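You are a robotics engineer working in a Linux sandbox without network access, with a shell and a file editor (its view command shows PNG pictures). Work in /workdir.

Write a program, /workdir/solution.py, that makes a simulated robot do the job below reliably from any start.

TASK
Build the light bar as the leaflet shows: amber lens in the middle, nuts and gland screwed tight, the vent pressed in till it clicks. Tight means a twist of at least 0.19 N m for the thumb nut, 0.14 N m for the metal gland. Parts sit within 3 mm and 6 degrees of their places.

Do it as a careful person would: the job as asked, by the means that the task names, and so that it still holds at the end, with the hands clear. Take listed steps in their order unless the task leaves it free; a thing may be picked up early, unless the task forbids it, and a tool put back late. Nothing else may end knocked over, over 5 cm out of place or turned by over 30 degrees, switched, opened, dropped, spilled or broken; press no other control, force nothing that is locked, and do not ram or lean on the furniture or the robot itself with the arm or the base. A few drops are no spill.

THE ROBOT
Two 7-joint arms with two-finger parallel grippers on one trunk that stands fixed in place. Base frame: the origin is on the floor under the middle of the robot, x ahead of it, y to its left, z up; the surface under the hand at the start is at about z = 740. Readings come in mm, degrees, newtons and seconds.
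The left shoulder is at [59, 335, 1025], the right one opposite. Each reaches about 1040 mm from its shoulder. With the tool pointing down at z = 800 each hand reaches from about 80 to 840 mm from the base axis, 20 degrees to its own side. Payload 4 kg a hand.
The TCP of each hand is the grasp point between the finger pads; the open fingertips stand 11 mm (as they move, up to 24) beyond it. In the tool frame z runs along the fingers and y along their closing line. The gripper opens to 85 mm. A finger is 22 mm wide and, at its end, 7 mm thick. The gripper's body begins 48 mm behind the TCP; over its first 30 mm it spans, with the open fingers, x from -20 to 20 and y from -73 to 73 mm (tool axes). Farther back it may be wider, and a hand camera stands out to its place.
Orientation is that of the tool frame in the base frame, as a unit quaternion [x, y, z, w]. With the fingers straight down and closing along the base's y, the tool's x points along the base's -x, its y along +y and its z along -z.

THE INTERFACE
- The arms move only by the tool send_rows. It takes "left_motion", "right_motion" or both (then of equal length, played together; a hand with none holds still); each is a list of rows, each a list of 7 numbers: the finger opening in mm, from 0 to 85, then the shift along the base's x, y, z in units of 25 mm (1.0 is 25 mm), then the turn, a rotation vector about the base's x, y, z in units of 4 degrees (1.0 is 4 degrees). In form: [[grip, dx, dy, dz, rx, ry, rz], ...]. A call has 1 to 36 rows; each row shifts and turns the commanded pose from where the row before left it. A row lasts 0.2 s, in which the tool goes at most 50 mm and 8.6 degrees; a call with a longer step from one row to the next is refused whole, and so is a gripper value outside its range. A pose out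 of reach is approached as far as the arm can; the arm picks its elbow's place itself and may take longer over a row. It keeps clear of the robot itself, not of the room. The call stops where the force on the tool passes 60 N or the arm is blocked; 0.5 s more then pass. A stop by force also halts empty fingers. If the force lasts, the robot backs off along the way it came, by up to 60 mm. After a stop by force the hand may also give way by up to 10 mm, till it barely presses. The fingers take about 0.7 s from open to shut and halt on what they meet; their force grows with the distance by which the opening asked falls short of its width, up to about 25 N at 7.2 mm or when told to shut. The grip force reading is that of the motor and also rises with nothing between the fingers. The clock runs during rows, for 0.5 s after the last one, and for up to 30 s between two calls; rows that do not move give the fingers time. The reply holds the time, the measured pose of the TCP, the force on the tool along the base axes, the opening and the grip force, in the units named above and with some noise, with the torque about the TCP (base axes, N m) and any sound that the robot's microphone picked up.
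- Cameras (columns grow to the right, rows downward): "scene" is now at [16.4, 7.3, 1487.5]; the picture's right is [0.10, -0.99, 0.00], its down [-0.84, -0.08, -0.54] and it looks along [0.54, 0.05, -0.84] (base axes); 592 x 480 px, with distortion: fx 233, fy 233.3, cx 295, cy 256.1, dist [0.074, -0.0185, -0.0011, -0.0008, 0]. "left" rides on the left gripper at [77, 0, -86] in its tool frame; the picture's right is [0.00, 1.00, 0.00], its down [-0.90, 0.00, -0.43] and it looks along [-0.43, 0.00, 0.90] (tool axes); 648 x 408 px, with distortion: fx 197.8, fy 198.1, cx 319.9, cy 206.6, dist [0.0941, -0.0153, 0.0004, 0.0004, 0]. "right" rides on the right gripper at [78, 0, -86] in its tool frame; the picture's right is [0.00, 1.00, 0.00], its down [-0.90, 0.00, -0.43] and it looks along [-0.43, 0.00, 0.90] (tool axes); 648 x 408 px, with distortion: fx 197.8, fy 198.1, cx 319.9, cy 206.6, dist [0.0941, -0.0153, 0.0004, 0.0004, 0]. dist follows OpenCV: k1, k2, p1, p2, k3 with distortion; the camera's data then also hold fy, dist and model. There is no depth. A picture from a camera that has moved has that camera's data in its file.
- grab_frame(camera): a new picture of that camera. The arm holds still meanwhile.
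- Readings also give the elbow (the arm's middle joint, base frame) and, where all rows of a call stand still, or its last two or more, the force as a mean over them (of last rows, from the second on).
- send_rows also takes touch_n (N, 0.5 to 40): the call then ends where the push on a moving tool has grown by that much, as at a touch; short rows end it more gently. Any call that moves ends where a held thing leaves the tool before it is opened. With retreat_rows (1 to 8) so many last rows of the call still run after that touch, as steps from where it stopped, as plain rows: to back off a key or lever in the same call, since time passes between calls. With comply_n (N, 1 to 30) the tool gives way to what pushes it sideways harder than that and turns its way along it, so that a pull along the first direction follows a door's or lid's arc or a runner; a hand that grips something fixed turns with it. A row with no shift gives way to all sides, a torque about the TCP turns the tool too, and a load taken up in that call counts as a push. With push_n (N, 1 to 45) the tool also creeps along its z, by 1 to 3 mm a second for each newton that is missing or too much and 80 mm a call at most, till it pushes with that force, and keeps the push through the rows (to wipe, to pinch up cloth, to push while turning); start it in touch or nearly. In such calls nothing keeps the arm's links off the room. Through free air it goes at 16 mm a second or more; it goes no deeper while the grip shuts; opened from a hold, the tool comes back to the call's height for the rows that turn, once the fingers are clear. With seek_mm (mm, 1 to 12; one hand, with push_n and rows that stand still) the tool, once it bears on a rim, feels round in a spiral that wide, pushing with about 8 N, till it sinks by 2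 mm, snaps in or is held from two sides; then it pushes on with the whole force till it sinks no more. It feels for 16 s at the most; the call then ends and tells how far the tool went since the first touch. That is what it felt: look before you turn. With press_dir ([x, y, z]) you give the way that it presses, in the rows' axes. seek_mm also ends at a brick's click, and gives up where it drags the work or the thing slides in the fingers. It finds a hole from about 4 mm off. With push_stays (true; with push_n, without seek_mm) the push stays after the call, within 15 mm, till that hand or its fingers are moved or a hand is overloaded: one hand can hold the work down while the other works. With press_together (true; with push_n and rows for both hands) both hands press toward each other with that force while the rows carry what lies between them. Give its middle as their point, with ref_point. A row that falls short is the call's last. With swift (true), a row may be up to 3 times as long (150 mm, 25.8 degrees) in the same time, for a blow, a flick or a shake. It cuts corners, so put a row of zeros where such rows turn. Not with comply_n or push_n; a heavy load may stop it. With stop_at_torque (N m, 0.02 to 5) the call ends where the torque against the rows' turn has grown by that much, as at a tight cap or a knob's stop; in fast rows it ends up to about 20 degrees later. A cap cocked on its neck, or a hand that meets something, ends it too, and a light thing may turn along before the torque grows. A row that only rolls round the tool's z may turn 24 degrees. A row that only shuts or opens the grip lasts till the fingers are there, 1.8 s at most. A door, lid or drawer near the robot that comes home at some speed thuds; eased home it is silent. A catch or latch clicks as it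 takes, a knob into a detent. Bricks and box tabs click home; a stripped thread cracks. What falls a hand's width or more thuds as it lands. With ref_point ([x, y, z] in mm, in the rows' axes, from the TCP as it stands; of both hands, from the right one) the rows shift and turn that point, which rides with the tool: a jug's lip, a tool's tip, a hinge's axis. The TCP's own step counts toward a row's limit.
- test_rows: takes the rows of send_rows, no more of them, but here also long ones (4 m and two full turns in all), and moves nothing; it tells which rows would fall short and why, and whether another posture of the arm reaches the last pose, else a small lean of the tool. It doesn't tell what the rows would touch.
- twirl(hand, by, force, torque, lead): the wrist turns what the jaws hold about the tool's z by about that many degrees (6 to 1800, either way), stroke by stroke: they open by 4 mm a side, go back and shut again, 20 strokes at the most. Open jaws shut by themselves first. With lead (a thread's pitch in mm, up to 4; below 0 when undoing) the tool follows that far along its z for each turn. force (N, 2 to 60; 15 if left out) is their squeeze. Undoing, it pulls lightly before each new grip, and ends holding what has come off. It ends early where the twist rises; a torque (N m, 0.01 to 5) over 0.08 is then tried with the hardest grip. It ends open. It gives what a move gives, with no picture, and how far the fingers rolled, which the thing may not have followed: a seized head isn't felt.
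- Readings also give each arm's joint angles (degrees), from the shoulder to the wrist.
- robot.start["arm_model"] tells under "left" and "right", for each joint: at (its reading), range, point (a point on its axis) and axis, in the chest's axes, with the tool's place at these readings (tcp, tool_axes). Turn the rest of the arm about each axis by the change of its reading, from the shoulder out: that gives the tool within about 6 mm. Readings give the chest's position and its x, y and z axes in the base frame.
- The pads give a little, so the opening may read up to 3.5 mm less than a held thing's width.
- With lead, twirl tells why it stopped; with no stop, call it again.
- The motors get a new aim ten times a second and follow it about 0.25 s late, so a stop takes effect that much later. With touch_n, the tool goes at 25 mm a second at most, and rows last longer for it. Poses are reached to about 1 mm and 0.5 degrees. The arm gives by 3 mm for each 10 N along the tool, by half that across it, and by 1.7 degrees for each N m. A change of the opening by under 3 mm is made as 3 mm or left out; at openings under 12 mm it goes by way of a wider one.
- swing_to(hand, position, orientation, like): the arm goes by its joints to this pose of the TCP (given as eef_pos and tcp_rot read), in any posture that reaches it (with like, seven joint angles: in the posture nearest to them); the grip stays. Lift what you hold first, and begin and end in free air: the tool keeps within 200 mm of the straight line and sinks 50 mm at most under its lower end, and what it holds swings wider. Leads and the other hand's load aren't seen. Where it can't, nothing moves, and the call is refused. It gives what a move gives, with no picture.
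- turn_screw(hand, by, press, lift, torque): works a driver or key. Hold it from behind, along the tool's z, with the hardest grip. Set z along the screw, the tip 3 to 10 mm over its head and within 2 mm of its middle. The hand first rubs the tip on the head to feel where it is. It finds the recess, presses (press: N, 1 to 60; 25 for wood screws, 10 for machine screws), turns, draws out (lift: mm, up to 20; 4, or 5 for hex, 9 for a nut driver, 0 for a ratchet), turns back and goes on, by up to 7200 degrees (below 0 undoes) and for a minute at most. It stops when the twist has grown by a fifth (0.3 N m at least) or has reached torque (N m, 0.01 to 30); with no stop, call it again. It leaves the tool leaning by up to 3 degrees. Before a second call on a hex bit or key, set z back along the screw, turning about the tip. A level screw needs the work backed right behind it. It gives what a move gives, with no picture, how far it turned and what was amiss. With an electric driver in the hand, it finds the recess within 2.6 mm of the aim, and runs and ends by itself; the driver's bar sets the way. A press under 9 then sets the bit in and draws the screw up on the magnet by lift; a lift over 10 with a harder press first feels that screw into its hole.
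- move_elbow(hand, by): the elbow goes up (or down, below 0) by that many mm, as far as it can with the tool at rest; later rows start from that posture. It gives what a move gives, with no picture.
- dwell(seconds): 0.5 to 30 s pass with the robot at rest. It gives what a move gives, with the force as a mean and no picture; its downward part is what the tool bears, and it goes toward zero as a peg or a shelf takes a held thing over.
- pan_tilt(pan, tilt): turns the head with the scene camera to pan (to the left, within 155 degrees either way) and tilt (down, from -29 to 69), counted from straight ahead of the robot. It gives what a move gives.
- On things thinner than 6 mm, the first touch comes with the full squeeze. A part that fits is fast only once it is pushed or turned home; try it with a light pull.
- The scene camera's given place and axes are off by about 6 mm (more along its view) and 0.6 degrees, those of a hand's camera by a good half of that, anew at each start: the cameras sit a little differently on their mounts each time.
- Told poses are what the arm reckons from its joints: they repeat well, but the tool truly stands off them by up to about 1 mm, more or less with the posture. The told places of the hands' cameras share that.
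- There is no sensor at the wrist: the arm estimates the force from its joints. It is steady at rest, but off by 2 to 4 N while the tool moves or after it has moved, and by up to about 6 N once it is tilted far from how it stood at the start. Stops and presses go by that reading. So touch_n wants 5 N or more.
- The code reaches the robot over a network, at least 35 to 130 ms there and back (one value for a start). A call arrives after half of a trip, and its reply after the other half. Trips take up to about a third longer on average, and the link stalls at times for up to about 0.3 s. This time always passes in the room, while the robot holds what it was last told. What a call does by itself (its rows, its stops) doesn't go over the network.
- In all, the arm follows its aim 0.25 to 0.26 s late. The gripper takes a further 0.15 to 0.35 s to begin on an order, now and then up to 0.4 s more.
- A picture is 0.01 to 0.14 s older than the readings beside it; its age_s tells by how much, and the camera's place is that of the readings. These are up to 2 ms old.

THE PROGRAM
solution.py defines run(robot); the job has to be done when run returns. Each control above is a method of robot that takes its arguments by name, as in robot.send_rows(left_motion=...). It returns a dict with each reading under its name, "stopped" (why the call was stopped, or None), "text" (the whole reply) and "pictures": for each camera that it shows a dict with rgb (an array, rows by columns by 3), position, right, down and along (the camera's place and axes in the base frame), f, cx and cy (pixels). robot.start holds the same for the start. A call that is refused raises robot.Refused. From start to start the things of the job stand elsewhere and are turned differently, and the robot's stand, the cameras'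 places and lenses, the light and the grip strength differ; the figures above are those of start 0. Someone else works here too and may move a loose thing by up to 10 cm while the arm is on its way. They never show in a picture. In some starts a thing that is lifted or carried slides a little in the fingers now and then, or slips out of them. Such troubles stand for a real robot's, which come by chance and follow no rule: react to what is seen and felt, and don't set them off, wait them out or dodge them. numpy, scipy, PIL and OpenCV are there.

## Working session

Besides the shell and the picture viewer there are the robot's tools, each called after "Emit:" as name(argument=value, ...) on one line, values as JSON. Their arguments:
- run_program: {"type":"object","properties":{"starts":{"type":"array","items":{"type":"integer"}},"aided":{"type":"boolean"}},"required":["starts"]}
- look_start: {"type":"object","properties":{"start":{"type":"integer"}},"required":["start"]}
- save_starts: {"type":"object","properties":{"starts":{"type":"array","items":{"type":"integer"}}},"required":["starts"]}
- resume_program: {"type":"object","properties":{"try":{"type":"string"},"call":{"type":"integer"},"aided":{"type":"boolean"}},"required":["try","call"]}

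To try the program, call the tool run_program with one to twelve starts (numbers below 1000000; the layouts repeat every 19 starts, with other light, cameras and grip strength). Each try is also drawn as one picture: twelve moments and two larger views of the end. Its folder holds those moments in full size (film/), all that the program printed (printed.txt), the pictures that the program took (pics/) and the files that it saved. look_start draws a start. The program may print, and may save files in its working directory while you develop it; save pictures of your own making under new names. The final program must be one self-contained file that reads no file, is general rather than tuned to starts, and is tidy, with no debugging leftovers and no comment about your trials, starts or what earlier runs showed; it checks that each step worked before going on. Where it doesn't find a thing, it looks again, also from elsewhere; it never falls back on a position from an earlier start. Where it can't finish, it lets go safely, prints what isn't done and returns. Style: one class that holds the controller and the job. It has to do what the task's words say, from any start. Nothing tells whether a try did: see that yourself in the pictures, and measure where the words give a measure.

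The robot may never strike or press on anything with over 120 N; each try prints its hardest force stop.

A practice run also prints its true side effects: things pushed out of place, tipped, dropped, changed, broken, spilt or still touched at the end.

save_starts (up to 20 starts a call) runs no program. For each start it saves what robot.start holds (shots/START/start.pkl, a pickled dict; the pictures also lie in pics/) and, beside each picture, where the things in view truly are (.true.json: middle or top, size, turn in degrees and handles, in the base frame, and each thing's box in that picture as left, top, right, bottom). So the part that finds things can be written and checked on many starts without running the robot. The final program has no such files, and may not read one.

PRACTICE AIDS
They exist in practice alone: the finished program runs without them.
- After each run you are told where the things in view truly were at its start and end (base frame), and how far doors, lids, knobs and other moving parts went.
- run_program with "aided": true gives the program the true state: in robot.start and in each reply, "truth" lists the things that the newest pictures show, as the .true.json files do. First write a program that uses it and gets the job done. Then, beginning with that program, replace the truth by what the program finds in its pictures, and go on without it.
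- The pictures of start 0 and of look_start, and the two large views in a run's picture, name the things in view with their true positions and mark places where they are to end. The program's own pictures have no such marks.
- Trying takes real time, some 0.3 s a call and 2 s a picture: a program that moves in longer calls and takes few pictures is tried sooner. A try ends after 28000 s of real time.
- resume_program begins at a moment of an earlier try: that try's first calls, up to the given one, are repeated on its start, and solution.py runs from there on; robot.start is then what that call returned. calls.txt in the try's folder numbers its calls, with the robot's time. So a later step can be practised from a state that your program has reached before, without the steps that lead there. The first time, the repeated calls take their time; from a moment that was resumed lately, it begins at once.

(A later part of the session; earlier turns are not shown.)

```bash
cd /workdir && cat dev/b_see.py
```

```text
# Recognising the parts

TAN = np.array([170., 157., 131.])
RED, BLUE, WARM, LIGHT = np.array([[1., -1, 0], [0, 0, 1], [1, 0, -1], [.6, .6, .6]])
STUDS = [(a * 124.85, b * 28.) for a in (1, -1) for b in (1, -1)]
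GLAND_HOLE, VENT_HOLE = (146.7, 20.1), (146.7, -21.9)


def tones(image):
    """Brightness, blueness and greenness against the table's colour."""
    r, g, b = np.moveaxis(np.log((image + 5) / (TAN + 5)), -1, 0)
    return (r + g + b) / 3, b - r, g - (r + b) / 2


def balance(view, level):
    """Takes the camera's cast and exposure out of a picture by the table, the warmest wide area in it."""
    image, valid, _ = rectify(view, (620, 0, level), (220, 620), 6)
    pixels = image[valid]
    if len(pixels) < 100:
        return
    _, blue, green = tones(pixels)
    plain = np.abs(green - np.percentile(green, 50, method='nearest')) < .12
    cast = np.percentile(blue[plain], 20, method='nearest')
    for _ in range(4):
        table = plain & (np.abs(blue - cast) < .08)
        cast = np.percentile(blue[table], 50, method='nearest')
    view.rgb = (view.rgb * TAN / np.median(pixels[table], 0)).astype(np.float32)


def classes(image, res):
    """Masks of the colours that tell the parts apart; res is the size of a pixel."""
    light, blue, green = tones(image)
    grey, warm = (blue > .12) & (blue < .5), (blue < -.3) & (green > .03)
    white, dark, lemon = grey & (light > .12), grey & (light < -.5), green > .3 - blue / 12
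    span = cv2.morphologyEx(light, cv2.MORPH_GRADIENT, np.ones((2 * int(2.5 / res) + 1,) * 2))
    return dict(table=(np.abs(blue) < .11) & (light + 2 * blue < .33) & (light > -.6), busy=span > .25,
                grey=grey, white=white, pale=grey & (light > -.03), dim=grey & (light < -.25), metal=grey & ~dark,
                warm=warm, yellow=warm & lemon & (blue < -.6), amber=warm & ~lemon & (blue < -.9),
                blue=blue > .55, red=(blue < -.3) & (green < -.1))


# size: length, width and height of the face that is looked for. period: its symmetry in degrees, 0 if round.
# looks: (colour, least share, most share) in a band so many mm inside the outline.
# edges: the model to fit. share: how much of it has to be found.
KINDS = dict(
    base=Item(size=(345.6, 85.2, 23.5), period=360, share=.55,
              looks={(4, 50): [('metal', .75, 1)], (-24, -8): [('metal', 0, .4)]},
              edges=[frame(345.6, 85.2, 23.5, WARM, 3, 5, 1), ring(7.85, 23.5, LIGHT, GLAND_HOLE),
                     ring(5.55, 23.5, LIGHT, VENT_HOLE)]),
    gasket=Item(size=(281.7, 84., 4.), period=180, share=.6,
                looks={(2, 15): [('red', .6, 1)]},
                edges=[frame(281.7, 84., 4, -RED, 8, 4, 1), frame(193.2, 49.4, 4, RED, 3, 4, -1),
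                       *(ring(3.05, 4, RED, at) for at in STUDS)]),
    hood=Item(size=(281.7, 84., 5.), period=180, share=.6,
              looks={(1, 8): [('dim', .6, 1)], (22, 50): [('dim', 0, .5)]},
              edges=[frame(281.7, 84., 5, LIGHT, 8, 4, 1), *(ring(3.1, 5, LIGHT, at) for at in STUDS)]),
    driver=Item(size=(35.6, 26.6, 22.), period=180, share=.7,
                looks={(5, 20): [('white', .45, 1)], (-3, 5): [('blue', .15, 1)]},
                edges=[frame(31.3, 20.3, 22.4, (-1, 0, 0), 2, 1.5), frame(35.6, 26.6, 22, WARM, 3, 2, 1)]),
    module=Item(size=(38.1, 38.1, 9.2), period=180, share=.7,
                looks={(2, 20): [('white', .45, .88), ('warm', .025, .25)]},
                edges=[frame(38.1, 38.1, 9.2, -BLUE, 4, 2, 1), ring(9.9, 9.2, BLUE), ring(1.9, 9.2, BLUE, (14, 14)),
                       ring(1.9, 9.2, BLUE, (-14, -14))]),
    cup=Item(size=(38., 38., 24.8), period=0, share=.42,
             looks={(2, 20): [('grey', .72, 1), ('busy', .55, 1), ('white', 0, .48), ('warm', 0, .04),
                              ('blue', 0, .02)]},
             edges=[ring(17., 24.8, LIGHT), ring(7.4, 1.5, LIGHT), ring(19., 24., WARM)]),
    flood=Item(size=(38., 38., 14.3), period=0, share=.7,
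               looks={(3, 20): [('pale', .85, 1), ('busy', 0, .2)], (-12, -4): [('white', 0, .3)]},
               edges=[ring(19., 14.3, -BLUE, wall=1)]),
    amber=Item(size=(38., 38., 14.3), period=0, share=.7,
               looks={(2, 20): [('amber', .22, 1), ('warm', .4, 1), ('grey', 0, .15)]},
               edges=[ring(19., 14.3, -WARM, wall=1)]),
    nut=Item(size=(24., 24., 18.8), period=0, share=.62,
             looks={(2, 12): [('dim', .85, 1)], (5, 12): [('busy', 0, .3)], (-12, -4): [('dim', 0, .35)]},
             edges=[ring(12.3, 17.8, LIGHT, wall=1)]),
    vent=Item(size=(18., 18., 20.), period=0, share=.8,
              looks={(2, 9): [('yellow', .6, 1)]},
              edges=[ring(9., 20., -WARM, wall=1)]),
    gland=Item(size=(28., 28., 18.), period=0, share=.7,
               looks={(3, 14): [('metal', .15, 1), ('dim', 0, .35), ('warm', 0, .1)], (6, 14): [('busy', .6, 1)],
                      (-14, -7): [('grey', 0, .12)]},
               edges=[ring(4.35, 32., LIGHT)]))
# Parts that have fallen over. tilt: how far. then: the pose that they are turned into next.
# bodies: (shade, rings as radius and distance from the middle of the head) to draw them by, the hindmost first.
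FALLEN = {
    'tipped cup': Item(size=(44., 38., 18.5), period=360, share=.6, tilt=59, then='cup',
                       looks={(9, 22): [('grey', .6, 1), ('busy', .6, 1), ('dim', 0, .36), ('warm', 0, .06),
                                        ('blue', 0, .04)],
                              (3, 9): [('grey', .26, .75)], (-12, -4): [('grey', 0, .25)]},
                       bodies=[(60, [(7, -21.4), (7, -6)]), (150, [(13, -8), (16.3, 5.4)]), (255, [(16.3, 5.4)])]),
    'lying nut': Item(size=(28., 24., 12.), period=360, share=.77, tilt=90, then='nut',
                      looks={(5, 14): [('grey', .65, 1), ('dim', .45, 1)], (-12, -5): [('grey', 0, .3)]},
                      bodies=[(60, [(6, -13.2), (6, -5.6)]), (255, [(12, -5.6), (12, 5.6)])]),
    'upturned nut': Item(size=(24., 24., 12.), period=0, share=.88, tilt=180, then='lying nut',
                         looks={(1, 4): [('dim', .55, 1)], (5, 12): [('grey', .7, 1), ('busy', .5, 1)],
                                (-12, -5): [('grey', 0, .3)]},
                         bodies=[(255, [(12, -5.6), (12, 5.6)]), (100, [(6.5, -13.2)]), (255, [(3, -13.2)])]),
    'lying vent': Item(size=(28., 18., 9.), period=360, share=.68, tilt=90, then='vent',
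                       looks={(7, 14): [('yellow', .6, 1)]},
                       bodies=[(60, [(4.5, -13.7), (4.5, -6.2)]), (255, [(9, -6.2), (9, 6.2)])]),
    'lying gland': Item(size=(32., 28., 18.), period=360, share=.85, tilt=90, then='gland', looks={})}
KINDS.update(FALLEN)
# How high the middle of a part's head is above the table.
HEADS = {'cup': 19.4, 'tipped cup': 18.5, 'nut': 13.2, 'lying nut': 12., 'upturned nut': 5.6,
         'vent': 13.7, 'lying vent': 9., 'gland': 16., 'lying gland': 12.}
# A gland on its side, x toward its dome: (weight, x from, x to, |y| from, |y| to) for brightness and for blueness.
LYING = ([(-1.3, -5.5, -3, 7, 12), (.65, -9.5, -6.5, 7, 12), (.65, -2, 2, 7, 12), (.5, 10, 14, 0, 7),
          (-.5, -15, -11, 0, 12)],
         [(4, -10, 12, 0, 6.5), (-2, -10, 12, 8, 12), (-1, 18, 21, 0, 7), (-1, -21, -18, 0, 7)])
# The top of a held nut, and the tip and the root of a stud from where the nut's foot comes to rest on it.
NUT_TOP = [ring(12.3, 18.6, LIGHT, wall=1)]
STUD = [ring(3., -.5, -LIGHT, wall=1), ring(3., -5.2, -LIGHT, wall=-1)]


def part_of(kind):
    return kind.split()[-1]


def outside(kind, x, y):
    """How far points of a thing's own frame lie outside its outline."""
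    length, width, _ = KINDS[kind].size
    return np.maximum(abs(x) - length / 2, abs(y) - width / 2) if length > 100 else np.hypot(x, y) - length / 2


def beyond(thing, points):
    """How far points lie outside the outline of a thing."""
    local = (points - thing.pos) @ rz(thing.yaw)
    length, width, _ = KINDS[thing.kind].size
    if KINDS[thing.kind].period:
        return np.maximum(abs(local[..., 0]) - length / 2, abs(local[..., 1]) - width / 2)
    return np.hypot(local[..., 0], local[..., 1]) - length / 2


def brightest(view, spot, half):
    """The greatest brightness that a view shows on a level square round a spot."""
    return tones(rectify(view, spot, (half, half), half / 3)[0])[0].max()


def scan(view, kind, middle, half):
    """The places round middle, on its level, whose colours match a kind of thing; alone tells how free each stands."""
    spec = KINDS[kind]
    long = spec.size[0] > 100
    res = 4. if long else 2. if half > 150 else 1.25
    image, valid, points = rectify(view, middle + UP * spec.size[2], (half, half), res)
    masks = classes(image, res)
    reach = int((np.hypot(*spec.size[:2]) / 2 + 25) / res)
    x, y = np.mgrid[-reach:reach + 1, -reach:reach + 1] * res
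    best, yaws, alone = np.zeros((3, *valid.shape))
    for yaw in np.arange(0, 180, 3) if long else [0.]:
        c, s = np.cos(np.radians(yaw)), np.sin(np.radians(yaw))
        depth, score = -outside(kind, c * x + s * y, c * y - s * x), np.ones(valid.shape)
        for (start, end), colours in {**spec.looks, (-13, -5): [('table', .2, 1)]}.items():
            band = np.float32((depth >= start) & (depth <= end))
            seen, *hits = (cv2.filter2D(np.float32(mask), -1, band / band.sum(), borderType=cv2.BORDER_CONSTANT)
                           for mask in [valid] + [valid & masks[colour[0]] for colour in colours])
            score *= seen > (.6 if long or start < 0 else .9)
            for hit, (_, least, most) in zip(hits, colours):
                share = hit / np.maximum(seen, .01)
                score *= (share > least - .001) * (share < most + .001) * (1 + share * (least > 0))
        better = score > best
        best[better], yaws[better], alone[better] = score[better], yaw, share[better]
    finds = []
    while best.max() > 0:
        peak = np.unravel_index(best.argmax(), best.shape)
        near = np.linalg.norm(points - points[peak], axis=2) < spec.size[0] * .8
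        spot = points[near & (best > best[peak] * .98)].mean(0)
        finds.append(Item(kind=kind, pos=spot - UP * spec.size[2], yaw=yaws[peak], alone=alone[peak]))
        best[near] = 0
    return finds


def measure_lying(view, middle):
    """The pose of a gland that lies on its side."""
    image, _, points = rectify(view, middle + UP * 18, (30, 30), .6)
    channels = [np.float32(np.clip(tone, -.6, .4)) for tone in tones(image)[:2]]
    x, y = np.mgrid[-36:37, -36:37] * .6
    poses = []
    for yaw in np.arange(0, 360, 4.):
        c, s = np.cos(np.radians(yaw)), np.sin(np.radians(yaw))
        along, across, score = c * x + s * y, abs(c * y - s * x), 0
        for channel, boxes in zip(channels, LYING):
            for weight, start, end, inner, outer in boxes:
                box = np.float32((along >= start) & (along <= end) & (across >= inner) & (across <= outer))
                score = score + weight * cv2.filter2D(channel, -1, box / box.sum())
        peak = np.unravel_index(score.argmax(), score.shape)
        poses.append(Item(kind='lying gland', pos=points[peak] - UP * 18, yaw=yaw, share=score[peak]))
    return max(poses, key=lambda pose: pose.share)


def grain(image, least):
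    """Which way the colours change in a picture, as complex numbers that don't tell up from down."""
    down, right = np.gradient(ndimage.gaussian_filter(np.log(image + 25), (1, 1, 0)), axis=(0, 1))
    change = np.sum((down + 1j * right) ** 2, 2)
    return change / (abs(change) + least)


def measure_fallen(view, thing):
    """The pose of a part that has fallen over, from how a drawing of it matches the picture's edges and colours."""
    spec, head = KINDS[thing.kind], thing.pos + UP * HEADS[thing.kind]
    image, _, points = rectify(view, head, (45, 45), .6)
    masks, seen, poses = classes(image, .6), grain(image, .006), []
    body = np.float32(masks['yellow'] if part_of(thing.kind) == 'vent' else ~masks['table'])
    for yaw in np.arange(0, spec.period or 1, 5.):
        drawing, rot = np.zeros((101, 101), np.uint8), rz(yaw) @ spin([0, spec.tilt, 0])
        for shade, rings in spec.bodies:
            rays = head - view.pos + np.vstack([ring(*each, None).points for each in rings]) @ rot.T
            flat = view.pos - head + rays * (head[2] - view.pos[2]) / rays[:, 2:]
            outline = cv2.convexHull(np.int32((flat[:, 1::-1] / .6 + 50) * 16))
            cv2.fillConvexPoly(drawing, outline, shade, cv2.LINE_AA, 4)
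        lines, inner = grain(np.float32(drawing)[..., None], .03), np.uint8(drawing > 30)
        outer = cv2.dilate(inner, disc(13)) - inner
        score = (sum(cv2.filter2D(half(seen), -1, half(lines)) for half in (np.real, np.imag)) / abs(lines).sum()
                 + cv2.filter2D(body, -1, inner / inner.sum() - outer / outer.sum()) / 2)
        score *= np.linalg.norm(points - head, axis=2) < 18
        peak = np.unravel_index(score.argmax(), score.shape)
        poses.append(Item(kind=thing.kind, pos=points[peak] - head + thing.pos, yaw=yaw, share=score[peak]))
    return max(poses, key=lambda pose: pose.share)


def measure(view, thing):
    """The pose of an upright thing that was seen roughly; share tells how much of its edges is there."""
    spec = KINDS[thing.kind]
    if spec.size[0] > 100:
        yaws, reaches = thing.yaw + np.arange(0, spec.period, 180), (9, 4, 2, 1.5)
    else:
        yaws, reaches = thing.yaw + np.arange(0, 180 if spec.period == 180 else 1, 22.5), (4, 2.5, 1.5)
    slack = (6, 6, 8 if thing.kind == 'gasket' else 0, 0, 0, 15 * bool(spec.period))
    best = max((fit(view, spec.edges, thing.pos, rz(yaw), slack, reaches) for yaw in yaws), key=lambda each: each.share)
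    return Item(kind=thing.kind, **vars(best))


def measure_gland(view, thing):
    """The pose of the gland, which stands if its dark bore shows from above, and else lies."""
    standing = measure(view, Item(kind='gland', pos=thing.pos, yaw=0.))
    if standing.share > .7 and brightest(view, standing.pos + UP * 32, 1.5) < -.5:
        gland = standing
    else:
        gland = measure_lying(view, measure_lying(view, thing.pos).pos)
    x, y = np.mgrid[-32:33, -32:33]
    image, valid = sample(view, gland.pos + np.stack([x, y, 14 + 0 * x], -1) @ rz(gland.yaw).T)
    radius = np.hypot(np.maximum(abs(x) - 4, 0), y)
    alone = (classes(image, 1.)['table'] & valid)[(radius > 19) & (radius < 27)].mean() > .55
    light, blue, _ = np.percentile(tones(image[radius < 10]), 75, axis=1)
    gland.share *= alone and light > -.35 and blue < (.36 if light > .55 else .26)
    return gland


def measured(view, finds, leeway):
    """The poses of those finds that are what they seemed to be."""
    ways = {**dict.fromkeys(FALLEN, measure_fallen), 'gland': measure_gland}
    things = [ways.get(find.kind, measure)(view, find) for find in finds]
    return [thing for thing in things if thing.share > KINDS[thing.kind].share * (1 - leeway)]


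def offset(view, edges, pos):
    """How far round edges next to the fingers lie from where they are expected; zero if they don't show."""
    found = fit(Item(**{**vars(view), 'hidden': view.fingers}), edges, pos, np.eye(3), (2, 2, 0, 0, 0, 0))
    return (found.pos - pos) * (found.share > .55)


def contours(view, load, face, drop):
    """The grain over the face of a held thing."""
    points = view.tool_pos + (load.at + face @ load.rot.T) @ view.tool_rot.T - UP * drop
    image, valid = sample(Item(**{**vars(view), 'hidden': view.fingers}), points)
    return grain(image, .003) * ndimage.binary_erosion(valid, iterations=2)


def slippage(view, load):
    """How far a held thing has slid down since the picture that was taken when it was gripped."""
    length, width, top = KINDS[load.kind].size
    x, y = np.mgrid[-length / 2 - 3:length / 2 + 3:.8, -width / 2 - 3:width / 2 + 3:.8]
    face = np.stack([x, y, top + 0 * x], -1)
    inside = beyond(Item(kind=load.kind, pos=np.zeros(3), yaw=0.), face) < 2
    gripped = contours(load.view, load, face, 0).conj() * inside
    drop = max(np.arange(0, 16, .5), key=lambda drop: np.sum(gripped * contours(view, load, face, drop)).real
               * (1.15 if abs(drop - load.drop) < 1.6 else 1))
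    return drop if drop > 1.2 else 0.
```

```bash
cd /workdir && cat dev/a_geo.py; cat dev/z_dbg.py; cat tmp/pics.py tmp/P.py
```

```text
"""Builds the light bar: driver, LED modules, cups, lenses, gasket, hood, thumb nuts, gland and vent, in that order.

Everything is found with the hand cameras, which are first calibrated on the gasket. Each part is measured from close
above, taken, lowered onto its place by touch and checked there. Lengths are in mm and angles in degrees.
"""
import contextlib
import itertools
from types import SimpleNamespace as Item

import cv2
import numpy as np
from scipy import ndimage
from scipy.optimize import least_squares
from scipy.spatial.transform import Rotation

UP = np.array([0., 0., 1.])
FLAT = np.array([1., 1., 0.])
CAMERA_AT = np.array([77., 0., -86.])
WRIST_AT = np.array([0., 0., -309.5])
UPPER_ARM, FOREARM = 421., 315.
SHOULDERS = {'left': np.array([59., 335., 1025.]), 'right': np.array([59., -335., 1025.])}
# The joint angles of either arm when it is parked at the side with its elbow up.
POSTURE = [-33., 13., 0., 100., 0., 66., 33.]


# Geometry

def spin(vector):
    return Rotation.from_rotvec(np.radians(vector)).as_matrix()


def rz(degrees):
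    return spin(UP * degrees)


def angles(matrix):
    return np.degrees(Rotation.from_matrix(matrix).as_rotvec())


def wrap(angle, period=360.):
    return (angle + period / 2) % period - period / 2


def bearing(vector):
    return np.degrees(np.arctan2(vector[1], vector[0]))


def gap(a, b):
    return np.hypot(a[0] - b[0], a[1] - b[1])


def tool(yaw, lean=0., tilt=0.):
    """Fingers down, camera on the side that yaw points to. lean swings the fingers toward that side, tilt across it."""
    return rz(yaw) @ np.diag([1., -1., -1.]) @ spin([0, lean, 0]) @ spin([tilt, 0, 0])


def heading(rot):
    return bearing(np.cross(UP, rot[:, 1]))


def tip_reach(opening):
    """How far the fingertips stand beyond the TCP."""
    return np.sqrt(57.15 ** 2 - (opening / 2 - 5) ** 2) - 32.3


# Cameras and edge models

def camera_axes(picture):
    u, _, vt = np.linalg.svd(np.array([picture['right'], picture['down'], picture['along']]))
    return u @ vt


def project(view, points):
    local = (np.asarray(points, float) - view.pos) @ view.rot.T
    depth = np.maximum(local[..., 2], 1e-3)
    x, y = local[..., 0] / depth, local[..., 1] / depth
    r2 = x * x + y * y
    k1, k2, p1, p2, k3 = view.dist
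    gain = 1 + r2 * (k1 + r2 * (k2 + r2 * k3))
    pixels = np.stack([view.f * (x * gain + 2 * p1 * x * y + p2 * (r2 + 2 * x * x)) + view.cx,
                       view.fy * (y * gain + p1 * (r2 + 2 * y * y) + 2 * p2 * x * y) + view.cy], -1)
    pixels[(depth < 1) | (r2 > 3.6)] = -1e4
    return pixels


def remount(view, error):
    """The view as seen from a camera that is shifted and turned on its mount."""
    return Item(**{**vars(view), 'pos': view.pos + view.rot.T @ error[:3], 'rot': spin(error[3:6]).T @ view.rot})


def blot(view, corners):
    """The pixels that a convex body covers."""
    mask = np.zeros(view.rgb.shape[:2], np.uint8)
    pixels = project(view, np.linspace(corners[:, None], corners[None], 13).reshape(-1, 3))
    cv2.fillConvexPoly(mask, cv2.convexHull(pixels[pixels[:, 0] > -1e3].astype(np.int32)), 1)
    return cv2.dilate(mask, np.ones((5, 5), np.uint8)) > 0


def finger_mask(view, hand):
    """The pixels that the gripper covers."""
    half, tip = hand.width / 2, tip_reach(hand.width)
    links = [[(11, half, tip), (11, half + 8, tip), (11, half, tip - 38), (11, half + 8, tip - 38)],
             [(11, half + 12, tip - 33), (13, half + 31, tip - 46), (13, half + 31, tip - 56),
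              (20, half + 2, tip - 42)],
             [(20, half + 2, tip - 42), (20, half + 13, tip - 42), (20, 7, -66), (20, 22, -66)],
             [(13, half + 31, tip - 46), (13, half + 15, tip - 46), (13, 40, -72), (13, 70, -72), (13, 76, -50)],
             [(22, 0, -52), (22, 24, -52), (30, 0, -68), (30, 30, -68)]]
    bodies = [np.array([(a * x, side * y, z) for x, y, z in link for a in (1, -1)])
              for link in links for side in (1, -1)]
    return np.any([blot(view, hand.pos + corners @ hand.rot.T) for corners in bodies], 0)


def ring(radius, z, tint, at=(0, 0), wall=0):
    """A round edge. tint weighs the colours so that they rise outward; wall is 1 or -1 if one hangs out- or inside."""
    phase = np.linspace(0, 2 * np.pi, max(20, int(radius * 3)), endpoint=False)
    out = np.c_[np.cos(phase), np.sin(phase), 0 * phase]
    return Item(points=np.array([*at, z]) + radius * out, normals=out, tint=tint, wall=wall)


def frame(length, width, z, tint, corner=3., step=2., wall=0, at=(0, 0)):
    """A rectangular edge, like ring."""
    points, normals = [], []
    for axis, (half, side) in enumerate(((length / 2, width / 2), (width / 2, length / 2))):
        along = np.linspace(corner - side, side - corner, max(3, int(2 * (side - corner) / step)))
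        for sign in (1, -1):
            out = np.eye(3)[axis] * sign
            points.append(np.array([*at, z]) + half * out + along[:, None] * np.eye(3)[1 - axis])
            normals.append(np.tile(out, (len(along), 1)))
    return Item(points=np.vstack(points), normals=np.vstack(normals), tint=tint, wall=wall)


def find_edges(view, edge, pos, rot, reach):
    """Looks across a model edge for the colour step that belongs to it."""
    points, normals = edge.points @ rot.T + pos, edge.normals @ rot.T
    pixels = project(view, points)
    along = project(view, points + .1 * np.cross(rot[:, 2], normals)) - pixels
    across = along[:, ::-1] * [1, -1] / (np.linalg.norm(along, axis=1, keepdims=True) + 1e-12)
    across *= np.sign(np.sum((project(view, points + .1 * normals) - pixels) * across, 1))[:, None]
    steps = np.arange(-reach - 2, reach + 2.01, .25)
    where = (pixels[:, None] + across[:, None] * steps[None, :, None]).astype(np.float32)
    colours = cv2.remap(view.rgb, where[..., 0], where[..., 1], cv2.INTER_CUBIC, borderMode=cv2.BORDER_REPLICATE)
    slopes = ndimage.gaussian_filter1d(colours, 3., axis=1, order=1, mode='nearest') * 4
    slope = np.linalg.norm(slopes, axis=2) / 1.7 if edge.tint is None else slopes @ np.array(edge.tint, float)
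    best = np.argmax(slope[:, 8:-8], 1) + 8
    before, peak, after = (slope[np.arange(len(best)), best + k] for k in (-1, 0, 1))
    shift = steps[best] + .125 * np.clip((before - after) / np.minimum(before - 2 * peak + after, -1e-9), -2, 2)
    size = np.array(view.rgb.shape[1::-1])
    spot = np.clip(pixels, 0, size - 1).astype(int)
    seen = np.all((pixels > 5) & (pixels < size - 6), 1) & ~view.hidden[spot[:, 1], spot[:, 0]]
    seen &= np.sum((view.pos - points) * normals, 1) * edge.wall < 6
    good = seen & (peak > 3) & (peak >= np.maximum(before, after))
    return Item(view=view, points=edge.points[good], pixels=(pixels + across * shift[:, None])[good],
                across=across[good], tried=seen.sum())


def misfit(found, pos, rot, view=None):
    return np.sum((project(view or found.view, found.points @ rot.T + pos) - found.pixels) * found.across, 1)


def fit(view, model, pos, rot, slack, reaches=(4, 2, 1.5)):
    """Fits a model's edges to a view. slack: how far it may stand from pos and rot, along and about its own axes."""
    slack, pos, x = np.maximum(slack, .01), np.array(pos, float), np.zeros(6)

    def pose(x):
        return pos + rot @ x[:3], rot @ spin(x[3:])

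    def errors(x):
        place = pose(x)
        return np.concatenate([misfit(edge, *place) for edge in found])

    def softened(x):
        error = errors(x) / scale
        return np.r_[scale * np.sign(error) * np.sqrt(np.log1p(error ** 2)), x / slack]

    for reach in reaches:
        found, scale = [find_edges(view, edge, *pose(x), reach) for edge in model], max(.5, reach / 4)
        x = least_squares(softened, x, x_scale=np.minimum(slack, 1), max_nfev=25, xtol=1e-4, ftol=1e-4).x
    hits = np.sum(np.abs(errors(x)) < .8)
    pos, rot = pose(x)
    return Item(pos=pos, rot=rot, yaw=bearing(rot[:, 0]), found=found, hits=hits,
                share=hits / max(1, sum(edge.tried for edge in found)))


def disc(size):
    return cv2.getStructuringElement(cv2.MORPH_ELLIPSE, (size, size))


def sample(view, points):
    """The colours that a view shows at a grid of points, and where it shows any."""
    where = project(view, points).astype(np.float32)
    return (cv2.remap(view.rgb, where[..., 0], where[..., 1], cv2.INTER_LINEAR),
            cv2.remap((~view.hidden).astype(np.uint8), where[..., 0], where[..., 1], cv2.INTER_NEAREST) > 0)


def rectify(view, middle, half, res):
    """The picture as it lies on the level plane through middle; rows run along x and columns along y."""
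    x, y = (np.arange(-int(h / res), int(h / res) + 1) * res for h in half)
    points = np.asarray(middle) + np.stack(np.broadcast_arrays(x[:, None], y[None], 0.), -1)
    return *sample(view, points), points


import pickle, sys, traceback
np.set_printoptions(suppress=True, linewidth=200, precision=2, legacy='1.25')
LOG = []
import builtins, io
TEXT = io.StringIO()
def print(*a, **k): builtins.print(*a, **{**k, 'file': TEXT})
def keep(self, hand, view, rgb):
    f = sys._getframe(2); tag = f.f_code.co_name
    if tag == 'peer': tag = f.f_back.f_code.co_name
    if tag == 'overlook': tag = f.f_back.f_back.f_code.co_name
    if tag == 'take': tag += ':held' if hand.load else ':hover'
    print(f'   [{len(LOG)} {tag}]', end='')
    LOG.append(dict(tag=tag, kind=self.todo[0].kind if self.todo else '', step=self.todo[0].at if self.todo else None, cam=hand.name,
                    view={**vars(view), 'rgb': rgb, 'hidden': None, 'fingers': None},
                    hand={**vars(hand), 'load': hand.load and {k: v for k, v in vars(hand.load).items() if k != 'view'}}, clock=self.clock,
                    base=(lambda b: b and (b.pos, b.yaw))(self.long.get('base')), truth=self.reply.get('truth')))
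LightBar.keep = keep
def final(self):
    try:
        h = self.hands[1]; b = self.long['base']
        if not h.load and not self.todo:
            self.robot.pan_tilt(pan=150, tilt=-20); self.robot.grab_frame(camera='scene'); self.park(self.hands[0]); self.robot.grab_frame(camera='left')
            self.peer(h, b.pos + b.rot @ [156, 0, 0], 210, b.yaw, (45, 35, 25))
            print('FINAL', round(self.clock), [(t['name'][-6:], t['centre'], t['tilt']) for t in self.reply.get('truth') or [] if 'gland' in t['name'] or 'vent' in t['name']])
            self.robot.pan_tilt(pan=-25, tilt=57)
    except Exception as e: print(e)
LightBar.final = final
def run(robot):
    try:
        job = LightBar(robot)
        global RNG; RNG = np.random.default_rng(int(abs(robot.start['left_eef_pos'][0]) * 10))
        if ONLY: job.todo = [s for s in job.todo if s.kind in ONLY]
        job.run()
    except Exception: print(traceback.format_exc())
    finally:
        pickle.dump(LOG, open('log.pkl', 'wb')); open('dev.txt', 'w').write(TEXT.getvalue())
        builtins.print(TEXT.getvalue().count('Setback:'), 'setbacks;', TEXT.getvalue().strip().split('\n')[-1][-100:])
ONLY = ()
INJECT = 0
import sys,glob,cv2,numpy as np,json
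d=sys.argv[1]; a,b=int(sys.argv[2]),int(sys.argv[3]); n=int(sys.argv[4]) if len(sys.argv)>4 else 3
fs=sorted((int(f.split('/')[-1].split('_')[0]),f) for f in glob.glob(f'/workdir/runs/{d}/pics/*.png'))
ims=[]
for i,f in fs:
    if a<=i<=b and 'scene' not in f:
        im=cv2.imread(f); j=json.load(open(f[:-3]+'json'))
        cv2.putText(im,f"{f.split('/')[-1][:-4]} {j['position']}",(3,16),0,.55,(0,255,0),2); ims.append(im)
while len(ims)%n: ims.append(0*ims[0])
m=np.vstack([np.hstack(ims[j:j+n]) for j in range(0,len(ims),n)])
s=min(1,1700/m.shape[1]); cv2.imwrite('/workdir/tmp/a.png',cv2.resize(m,None,fx=s,fy=s,interpolation=cv2.INTER_AREA))
from R import *
import json
from PIL import Image
def pic(run,name,mount=np.zeros(6),width=85,table=740,load=None):
    p=f'/workdir/runs/{run}/pics/{name}'; j=json.load(open(p+'.json')); rgb=np.array(Image.open(p+'.png').convert('RGB'))
    axes=G.camera_axes(j)
    T=np.array([[0,1,0],[-.9,0,-.43],[-.43,0,.9]]); T/=np.linalg.norm(T,axis=1,keepdims=True)
    rot=axes.T@T; pos=np.array(j['position'])-rot@G.CAMERA_AT
    v=G.remount(G.Item(rgb=rgb.astype(np.float32),pos=np.array(j['position']),rot=axes,tool_pos=pos,tool_rot=rot,**{k:j[k] for k in('f','fy','cx','cy','dist')}),mount)
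    v.hidden=v.fingers=G.finger_mask(v,G.Item(pos=pos,rot=rot,width=width))
    if load: v.hidden=v.hidden|G.blot(v,pos+(np.array([[x,y,z] for x in(-16,16) for y in(-16,16) for z in(32,0)]))@rot.T)
    G.balance(v,table); return v
def calib(run,names,g):
    fits=[]
    for n in names:
        v=pic(run,n); s=fits[-1] if fits else g
        fits.append(G.fit(v,G.KINDS['gasket'].edges,s.pos,G.rz(s.yaw),(20,20,10,1,1,10),(14,7,3,1.5)))
    def errors(x):
        return np.concatenate([G.misfit(e,x[6:9],G.rz(x[9]),G.remount(e.view,x))+x[10] for f in fits for e in f.found]+[x[:6]/[10,10,10,1,1,1]])
    return G.least_squares(errors,np.r_[np.zeros(6),fits[0].pos,fits[0].yaw,0],loss='cauchy',f_scale=.5).x
def base_edges(cover='hood'):
    edges=G.KINDS['base'].edges
    plate,outline,free=edges[0],G.KINDS[cover].edges[0],edges[0].points[:,0]>115
    return [G.Item(**{**vars(plate),'points':plate.points[free],'normals':plate.normals[free]}),*edges[1:],G.Item(**{**vars(outline),'points':outline.points+(G.COVER,0,G.PLATE+4*(cover=='hood'))})]
def draw(v,f,edges,z=3):
    im=cv2.resize(np.clip(v.rgb[...,::-1]*1.2,0,255).astype(np.uint8),None,fx=z,fy=z,interpolation=cv2.INTER_CUBIC)
    for e in edges:
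        for p in G.project(v,e.points@f.rot.T+f.pos): cv2.circle(im,tuple(np.int32((p+.5)*z)),1,(0,255,0),-1)
    for e in f.found:
        for p in e.pixels: cv2.circle(im,tuple(np.int32((p+.5)*z)),1,(0,0,255),-1)
    return im
```

```bash
cd /workdir && cat runs/052_start123/printed.txt; sed -n '775,860p' runs/052_start123/calls.txt | cut -c1-220; python3 tmp/pics.py 052_start123 779 848 3
```

```text
Setback: the nut is not in its place
Setback: the left hand was stopped: stopped in row 7 (left hand): the force on the tool passed its limit at 60 N (the readings are from after the stop); the commanded pose is now the measured one
Setback: the left hand fell short
Setback: the left hand fell short
Setback: the left hand was stopped: stopped in row 4 (left hand): the held thing left the tool; the commanded pose is now the measured one
Setback: no nut in sight
Setback: the left hand was stopped: stopped in row 3 (left hand): the held thing left the tool; the commanded pose is now the measured one
Setback: no nut in sight
Setback: no nut in sight
Setback: the left hand was stopped: stopped in row 3 (left hand): the held thing left the tool; the commanded pose is now the measured one
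Not done: nut, gland, vent
775 1467.0 s send_rows
776 1467.2 s test_rows
777 1471.4 s send_rows
778 1471.5 s grab_frame
779 1472.1 s test_rows
780 1476.5 s send_rows
781 1476.6 s grab_frame
782 1478.4 s test_rows
783 1481.3 s send_rows
784 1481.5 s grab_frame
785 1483.3 s test_rows
786 1487.4 s send_rows
787 1487.5 s grab_frame
788 1492.4 s send_rows
789 1499.1 s swing_to
790 1499.2 s test_rows
791 1503.5 s send_rows
792 1503.8 s grab_frame
793 1508.3 s test_rows
794 1510.7 s send_rows
795 1510.8 s grab_frame
796 1515.8 s test_rows
797 1518.2 s send_rows
798 1518.3 s grab_frame
799 1521.3 s test_rows
800 1523.5 s send_rows
801 1523.6 s grab_frame
802 1526.4 s test_rows
803 1529.0 s send_rows
804 1529.2 s grab_frame
805 1531.0 s test_rows
806 1533.2 s send_rows
807 1533.4 s grab_frame
808 1540.2 s send_rows
809 1540.3 s test_rows
810 1545.4 s send_rows
811 1545.5 s grab_frame
812 1545.9 s test_rows
813 1548.7 s send_rows
814 1548.8 s grab_frame
815 1549.3 s test_rows
816 1554.1 s send_rows
817 1554.2 s grab_frame
818 1555.3 s test_rows
819 1559.3 s send_rows
820 1559.5 s grab_frame
821 1561.3 s test_rows
822 1565.0 s send_rows
823 1565.1 s grab_frame
824 1566.5 s test_rows
825 1569.3 s send_rows
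826 1569.5 s grab_frame
827 1574.0 s send_rows
828 1580.6 s swing_to
829 1580.8 s test_rows
830 1585.0 s send_rows
831 1585.1 s grab_frame
832 1589.0 s test_rows
833 1591.0 s send_rows
834 1591.1 s grab_frame
835 1598.8 s send_rows
836 1599.0 s test_rows
837 1603.2 s send_rows
838 1603.3 s grab_frame
839 1608.3 s send_rows
840 1608.5 s test_rows
841 1612.7 s send_rows
842 1612.8 s grab_frame
843 1616.9 s test_rows
844 1619.2 s send_rows
845 1619.3 s grab_frame
846 1621.9 s test_rows
847 1624.6 s send_rows
848 1624.7 s grab_frame
849 1628.9 s send_rows
850 1629.2 s test_rows
851 1633.8 s send_rows
852 1633.9 s grab_frame
853 1638.4 s send_rows
854 1638.5 s test_rows
855 1642.7 s send_rows
856 1642.8 s grab_frame
857 1645.9 s test_rows
858 1649.3 s send_rows
859 1649.5 s grab_frame
860 1653.7 s send_rows
```

View /workdir/tmp/a.png

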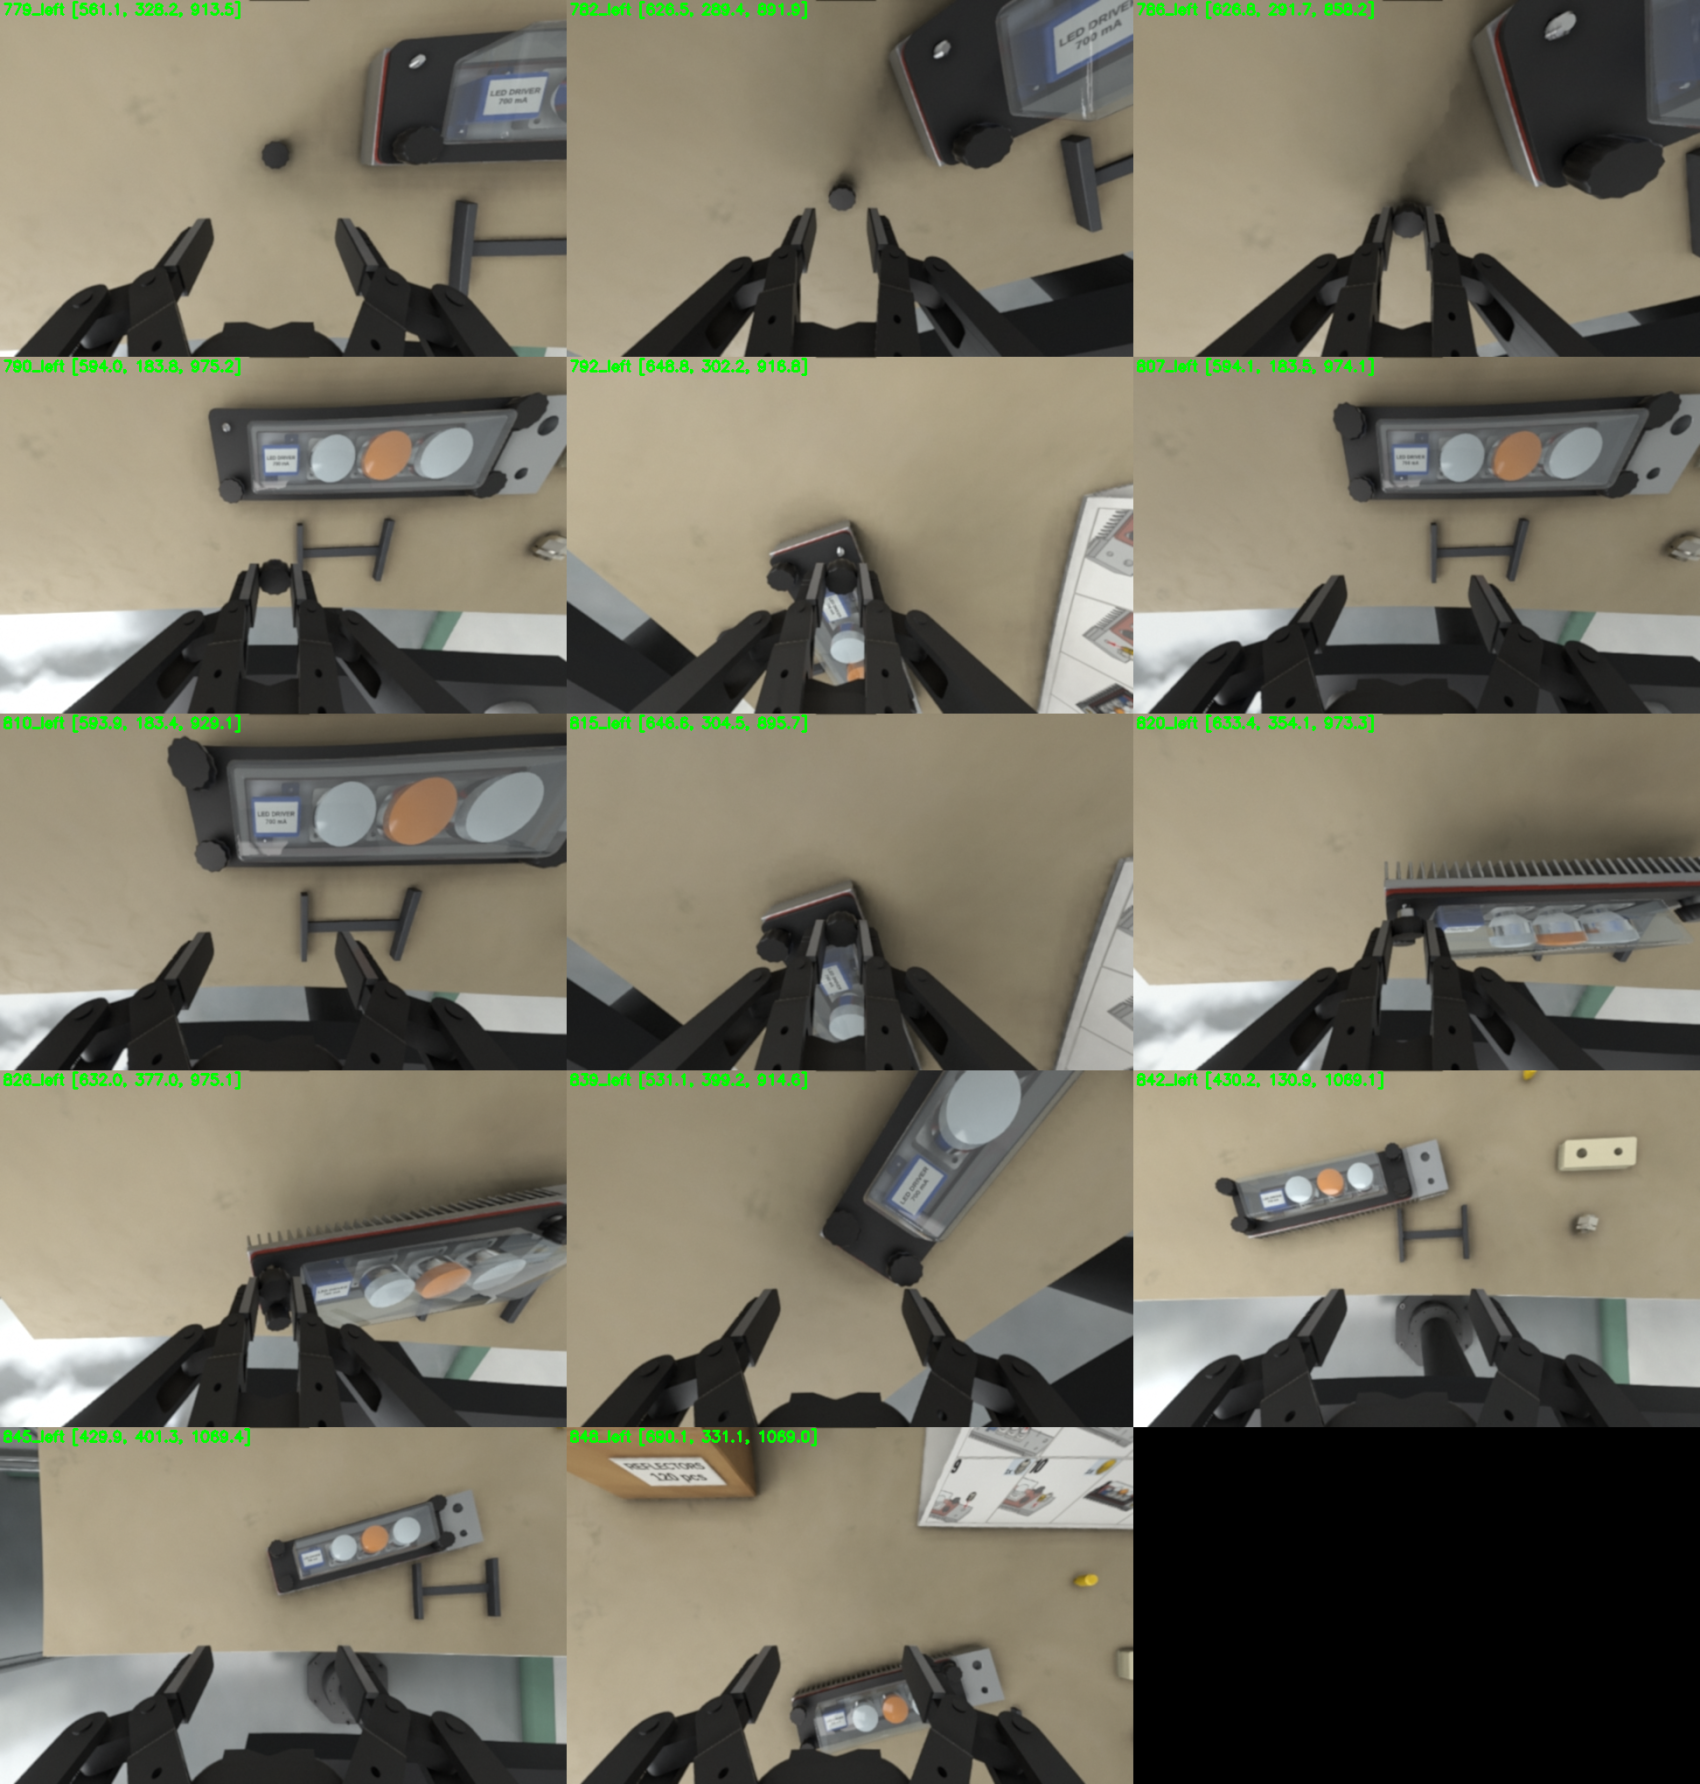

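```bash
cd /workdir && ls runs/052_start123/pics | grep png | awk -F_ '$1>770' | tr '\n' ' '; echo; grep -n "twirl" runs/052_start123/calls.txt | tail -3; sed -n '660,720p' runs/052_start123/calls.txt | cut -c1-200 | tr '\n' ';'
```

```text
1000_right.png 1004_left.png 1007_left.png 1010_left.png 1013_left.png 1017_right.png 1022_left.png 1025_left.png 1028_left.png 1031_left.png 1034_left.png 1038_right.png 1041_right.png 1045_left.png 1049_right.png 1052_right.png 1057_left.png 1060_left.png 1064_right.png 1068_right.png 1071_right.png 1074_right.png 1078_left.png 1083_right.png 1087_left.png 1090_left.png 1093_left.png 1096_left.png 1099_left.png 1102_left.png 1105_left.png 1110_right.png 1114_left.png 1117_left.png 1121_left.png 1124_left.png 1128_right.png 1132_left.png 1136_right.png 1140_left.png 1143_left.png 1146_left.png 1150_right.png 1154_left.png 1158_right.png 1162_left.png 1165_left.png 1168_left.png 1172_right.png 1176_left.png 1181_right.png 1184_right.png 1188_left.png 1191_left.png 1195_right.png 1198_right.png 1201_right.png 1204_right.png 1209_left.png 1213_right.png 1216_right.png 1219_right.png 1224_left.png 1227_left.png 1230_left.png 1233_left.png 1237_left.png 1240_left.png 1244_right.png 1248_left.png 1251_left.png 1254_left.png 1257_left.png 1260_left.png 1263_left.png 1267_right.png 1270_right.png 1274_left.png 1277_left.png 1281_right.png 1285_left.png 1288_left.png 1291_left.png 1296_right.png 1300_left.png 1303_left.png 1306_left.png 1310_right.png 1314_left.png 1318_right.png 1321_right.png 1325_left.png 1328_left.png 1331_left.png 1335_right.png 1338_right.png 1341_right.png 1344_right.png 1347_right.png 1350_right.png 1354_left.png 1359_right.png 1362_right.png 1365_right.png 1369_left.png 1372_left.png 1375_left.png 1378_left.png 1382_right.png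 1386_left.png 1389_left.png 1393_right.png 1397_left.png 1400_left.png 1403_left.png 1406_left.png 1409_left.png 1413_right.png 1418_left.png 1421_left.png 1426_right.png 1430_left.png 1433_left.png 1437_right.png 1440_right.png 1444_left.png 1448_right.png 1452_left.png 1455_left.png 1458_left.png 1461_left.png 1465_right.png 1468_right.png 1471_right.png 1474_right.png 1477_right.png 1480_right.png 1485_left.png 779_left.png 782_left.png 786_left.png 790_left.png 792_left.png 807_left.png 810_left.png 815_left.png 820_left.png 826_left.png 839_left.png 842_left.png 845_left.png 848_left.png 854_left.png 857_left.png 860_left.png 863_left.png 866_left.png 869_left.png 873_right.png 876_right.png 879_right.png 882_right.png 885_right.png 888_right.png 894_left.png 897_left.png 901_right.png 905_left.png 908_left.png 911_left.png 915_right.png 919_left.png 922_left.png 927_right.png 931_left.png 934_left.png 937_left.png 941_right.png 944_right.png 948_left.png 952_right.png 956_left.png 959_left.png 963_right.png 966_right.png 970_left.png 975_right.png 979_left.png 983_right.png 986_right.png 990_left.png 993_left.png 996_left.png 
669:669 1292.5 s twirl
671:671 1308.1 s twirl
673:673 1321.5 s twirl
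660 1262.3 s test_rows;661 1263.5 s send_rows;662 1267.5 s send_rows;663 1267.6 s grab_frame;664 1272.4 s send_rows;665 1274.1 s send_rows;666 1275.1 s send_rows;667 1282.4 s twirl;668 1285.0 s send_rows;669 1292.5 s twirl;670 1295.2 s send_rows;671 1308.1 s twirl;672 1309.6 s send_rows;673 1321.5 s twirl;674 1325.9 s send_rows;675 1326.0 s test_rows;676 1330.3 s send_rows;677 1330.4 s grab_frame;678 1332.1 s test_rows;679 1334.5 s send_rows;680 1334.6 s grab_frame;681 1338.9 s send_rows;682 1339.0 s test_rows;683 1343.1 s send_rows;684 1343.2 s grab_frame;685 1345.1 s test_rows;686 1349.5 s send_rows;687 1349.7 s grab_frame;688 1350.2 s test_rows;689 1354.5 s send_rows;690 1354.6 s grab_frame;691 1356.8 s send_rows;692 1357.8 s send_rows;693 1359.0 s send_rows;694 1359.2 s grab_frame;695 1360.6 s send_rows;696 1361.7 s test_rows;697 1361.8 s test_rows;698 1366.5 s send_rows;699 1366.7 s grab_frame;700 1367.8 s test_rows;701 1370.0 s send_rows;702 1371.7 s send_rows;703 1373.0 s send_rows;704 1374.2 s send_rows;705 1375.4 s send_rows;706 1376.6 s send_rows;707 1377.8 s send_rows;708 1379.1 s send_rows;709 1380.3 s send_rows;710 1381.5 s send_rows;711 1382.7 s send_rows;712 1384.0 s send_rows;713 1385.2 s send_rows;714 1386.8 s send_rows;715 1388.0 s send_rows;716 1394.2 s send_rows;717 1394.3 s test_rows;718 1397.3 s send_rows;719 1397.4 s grab_frame;720 1397.9 s test_rows;
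```

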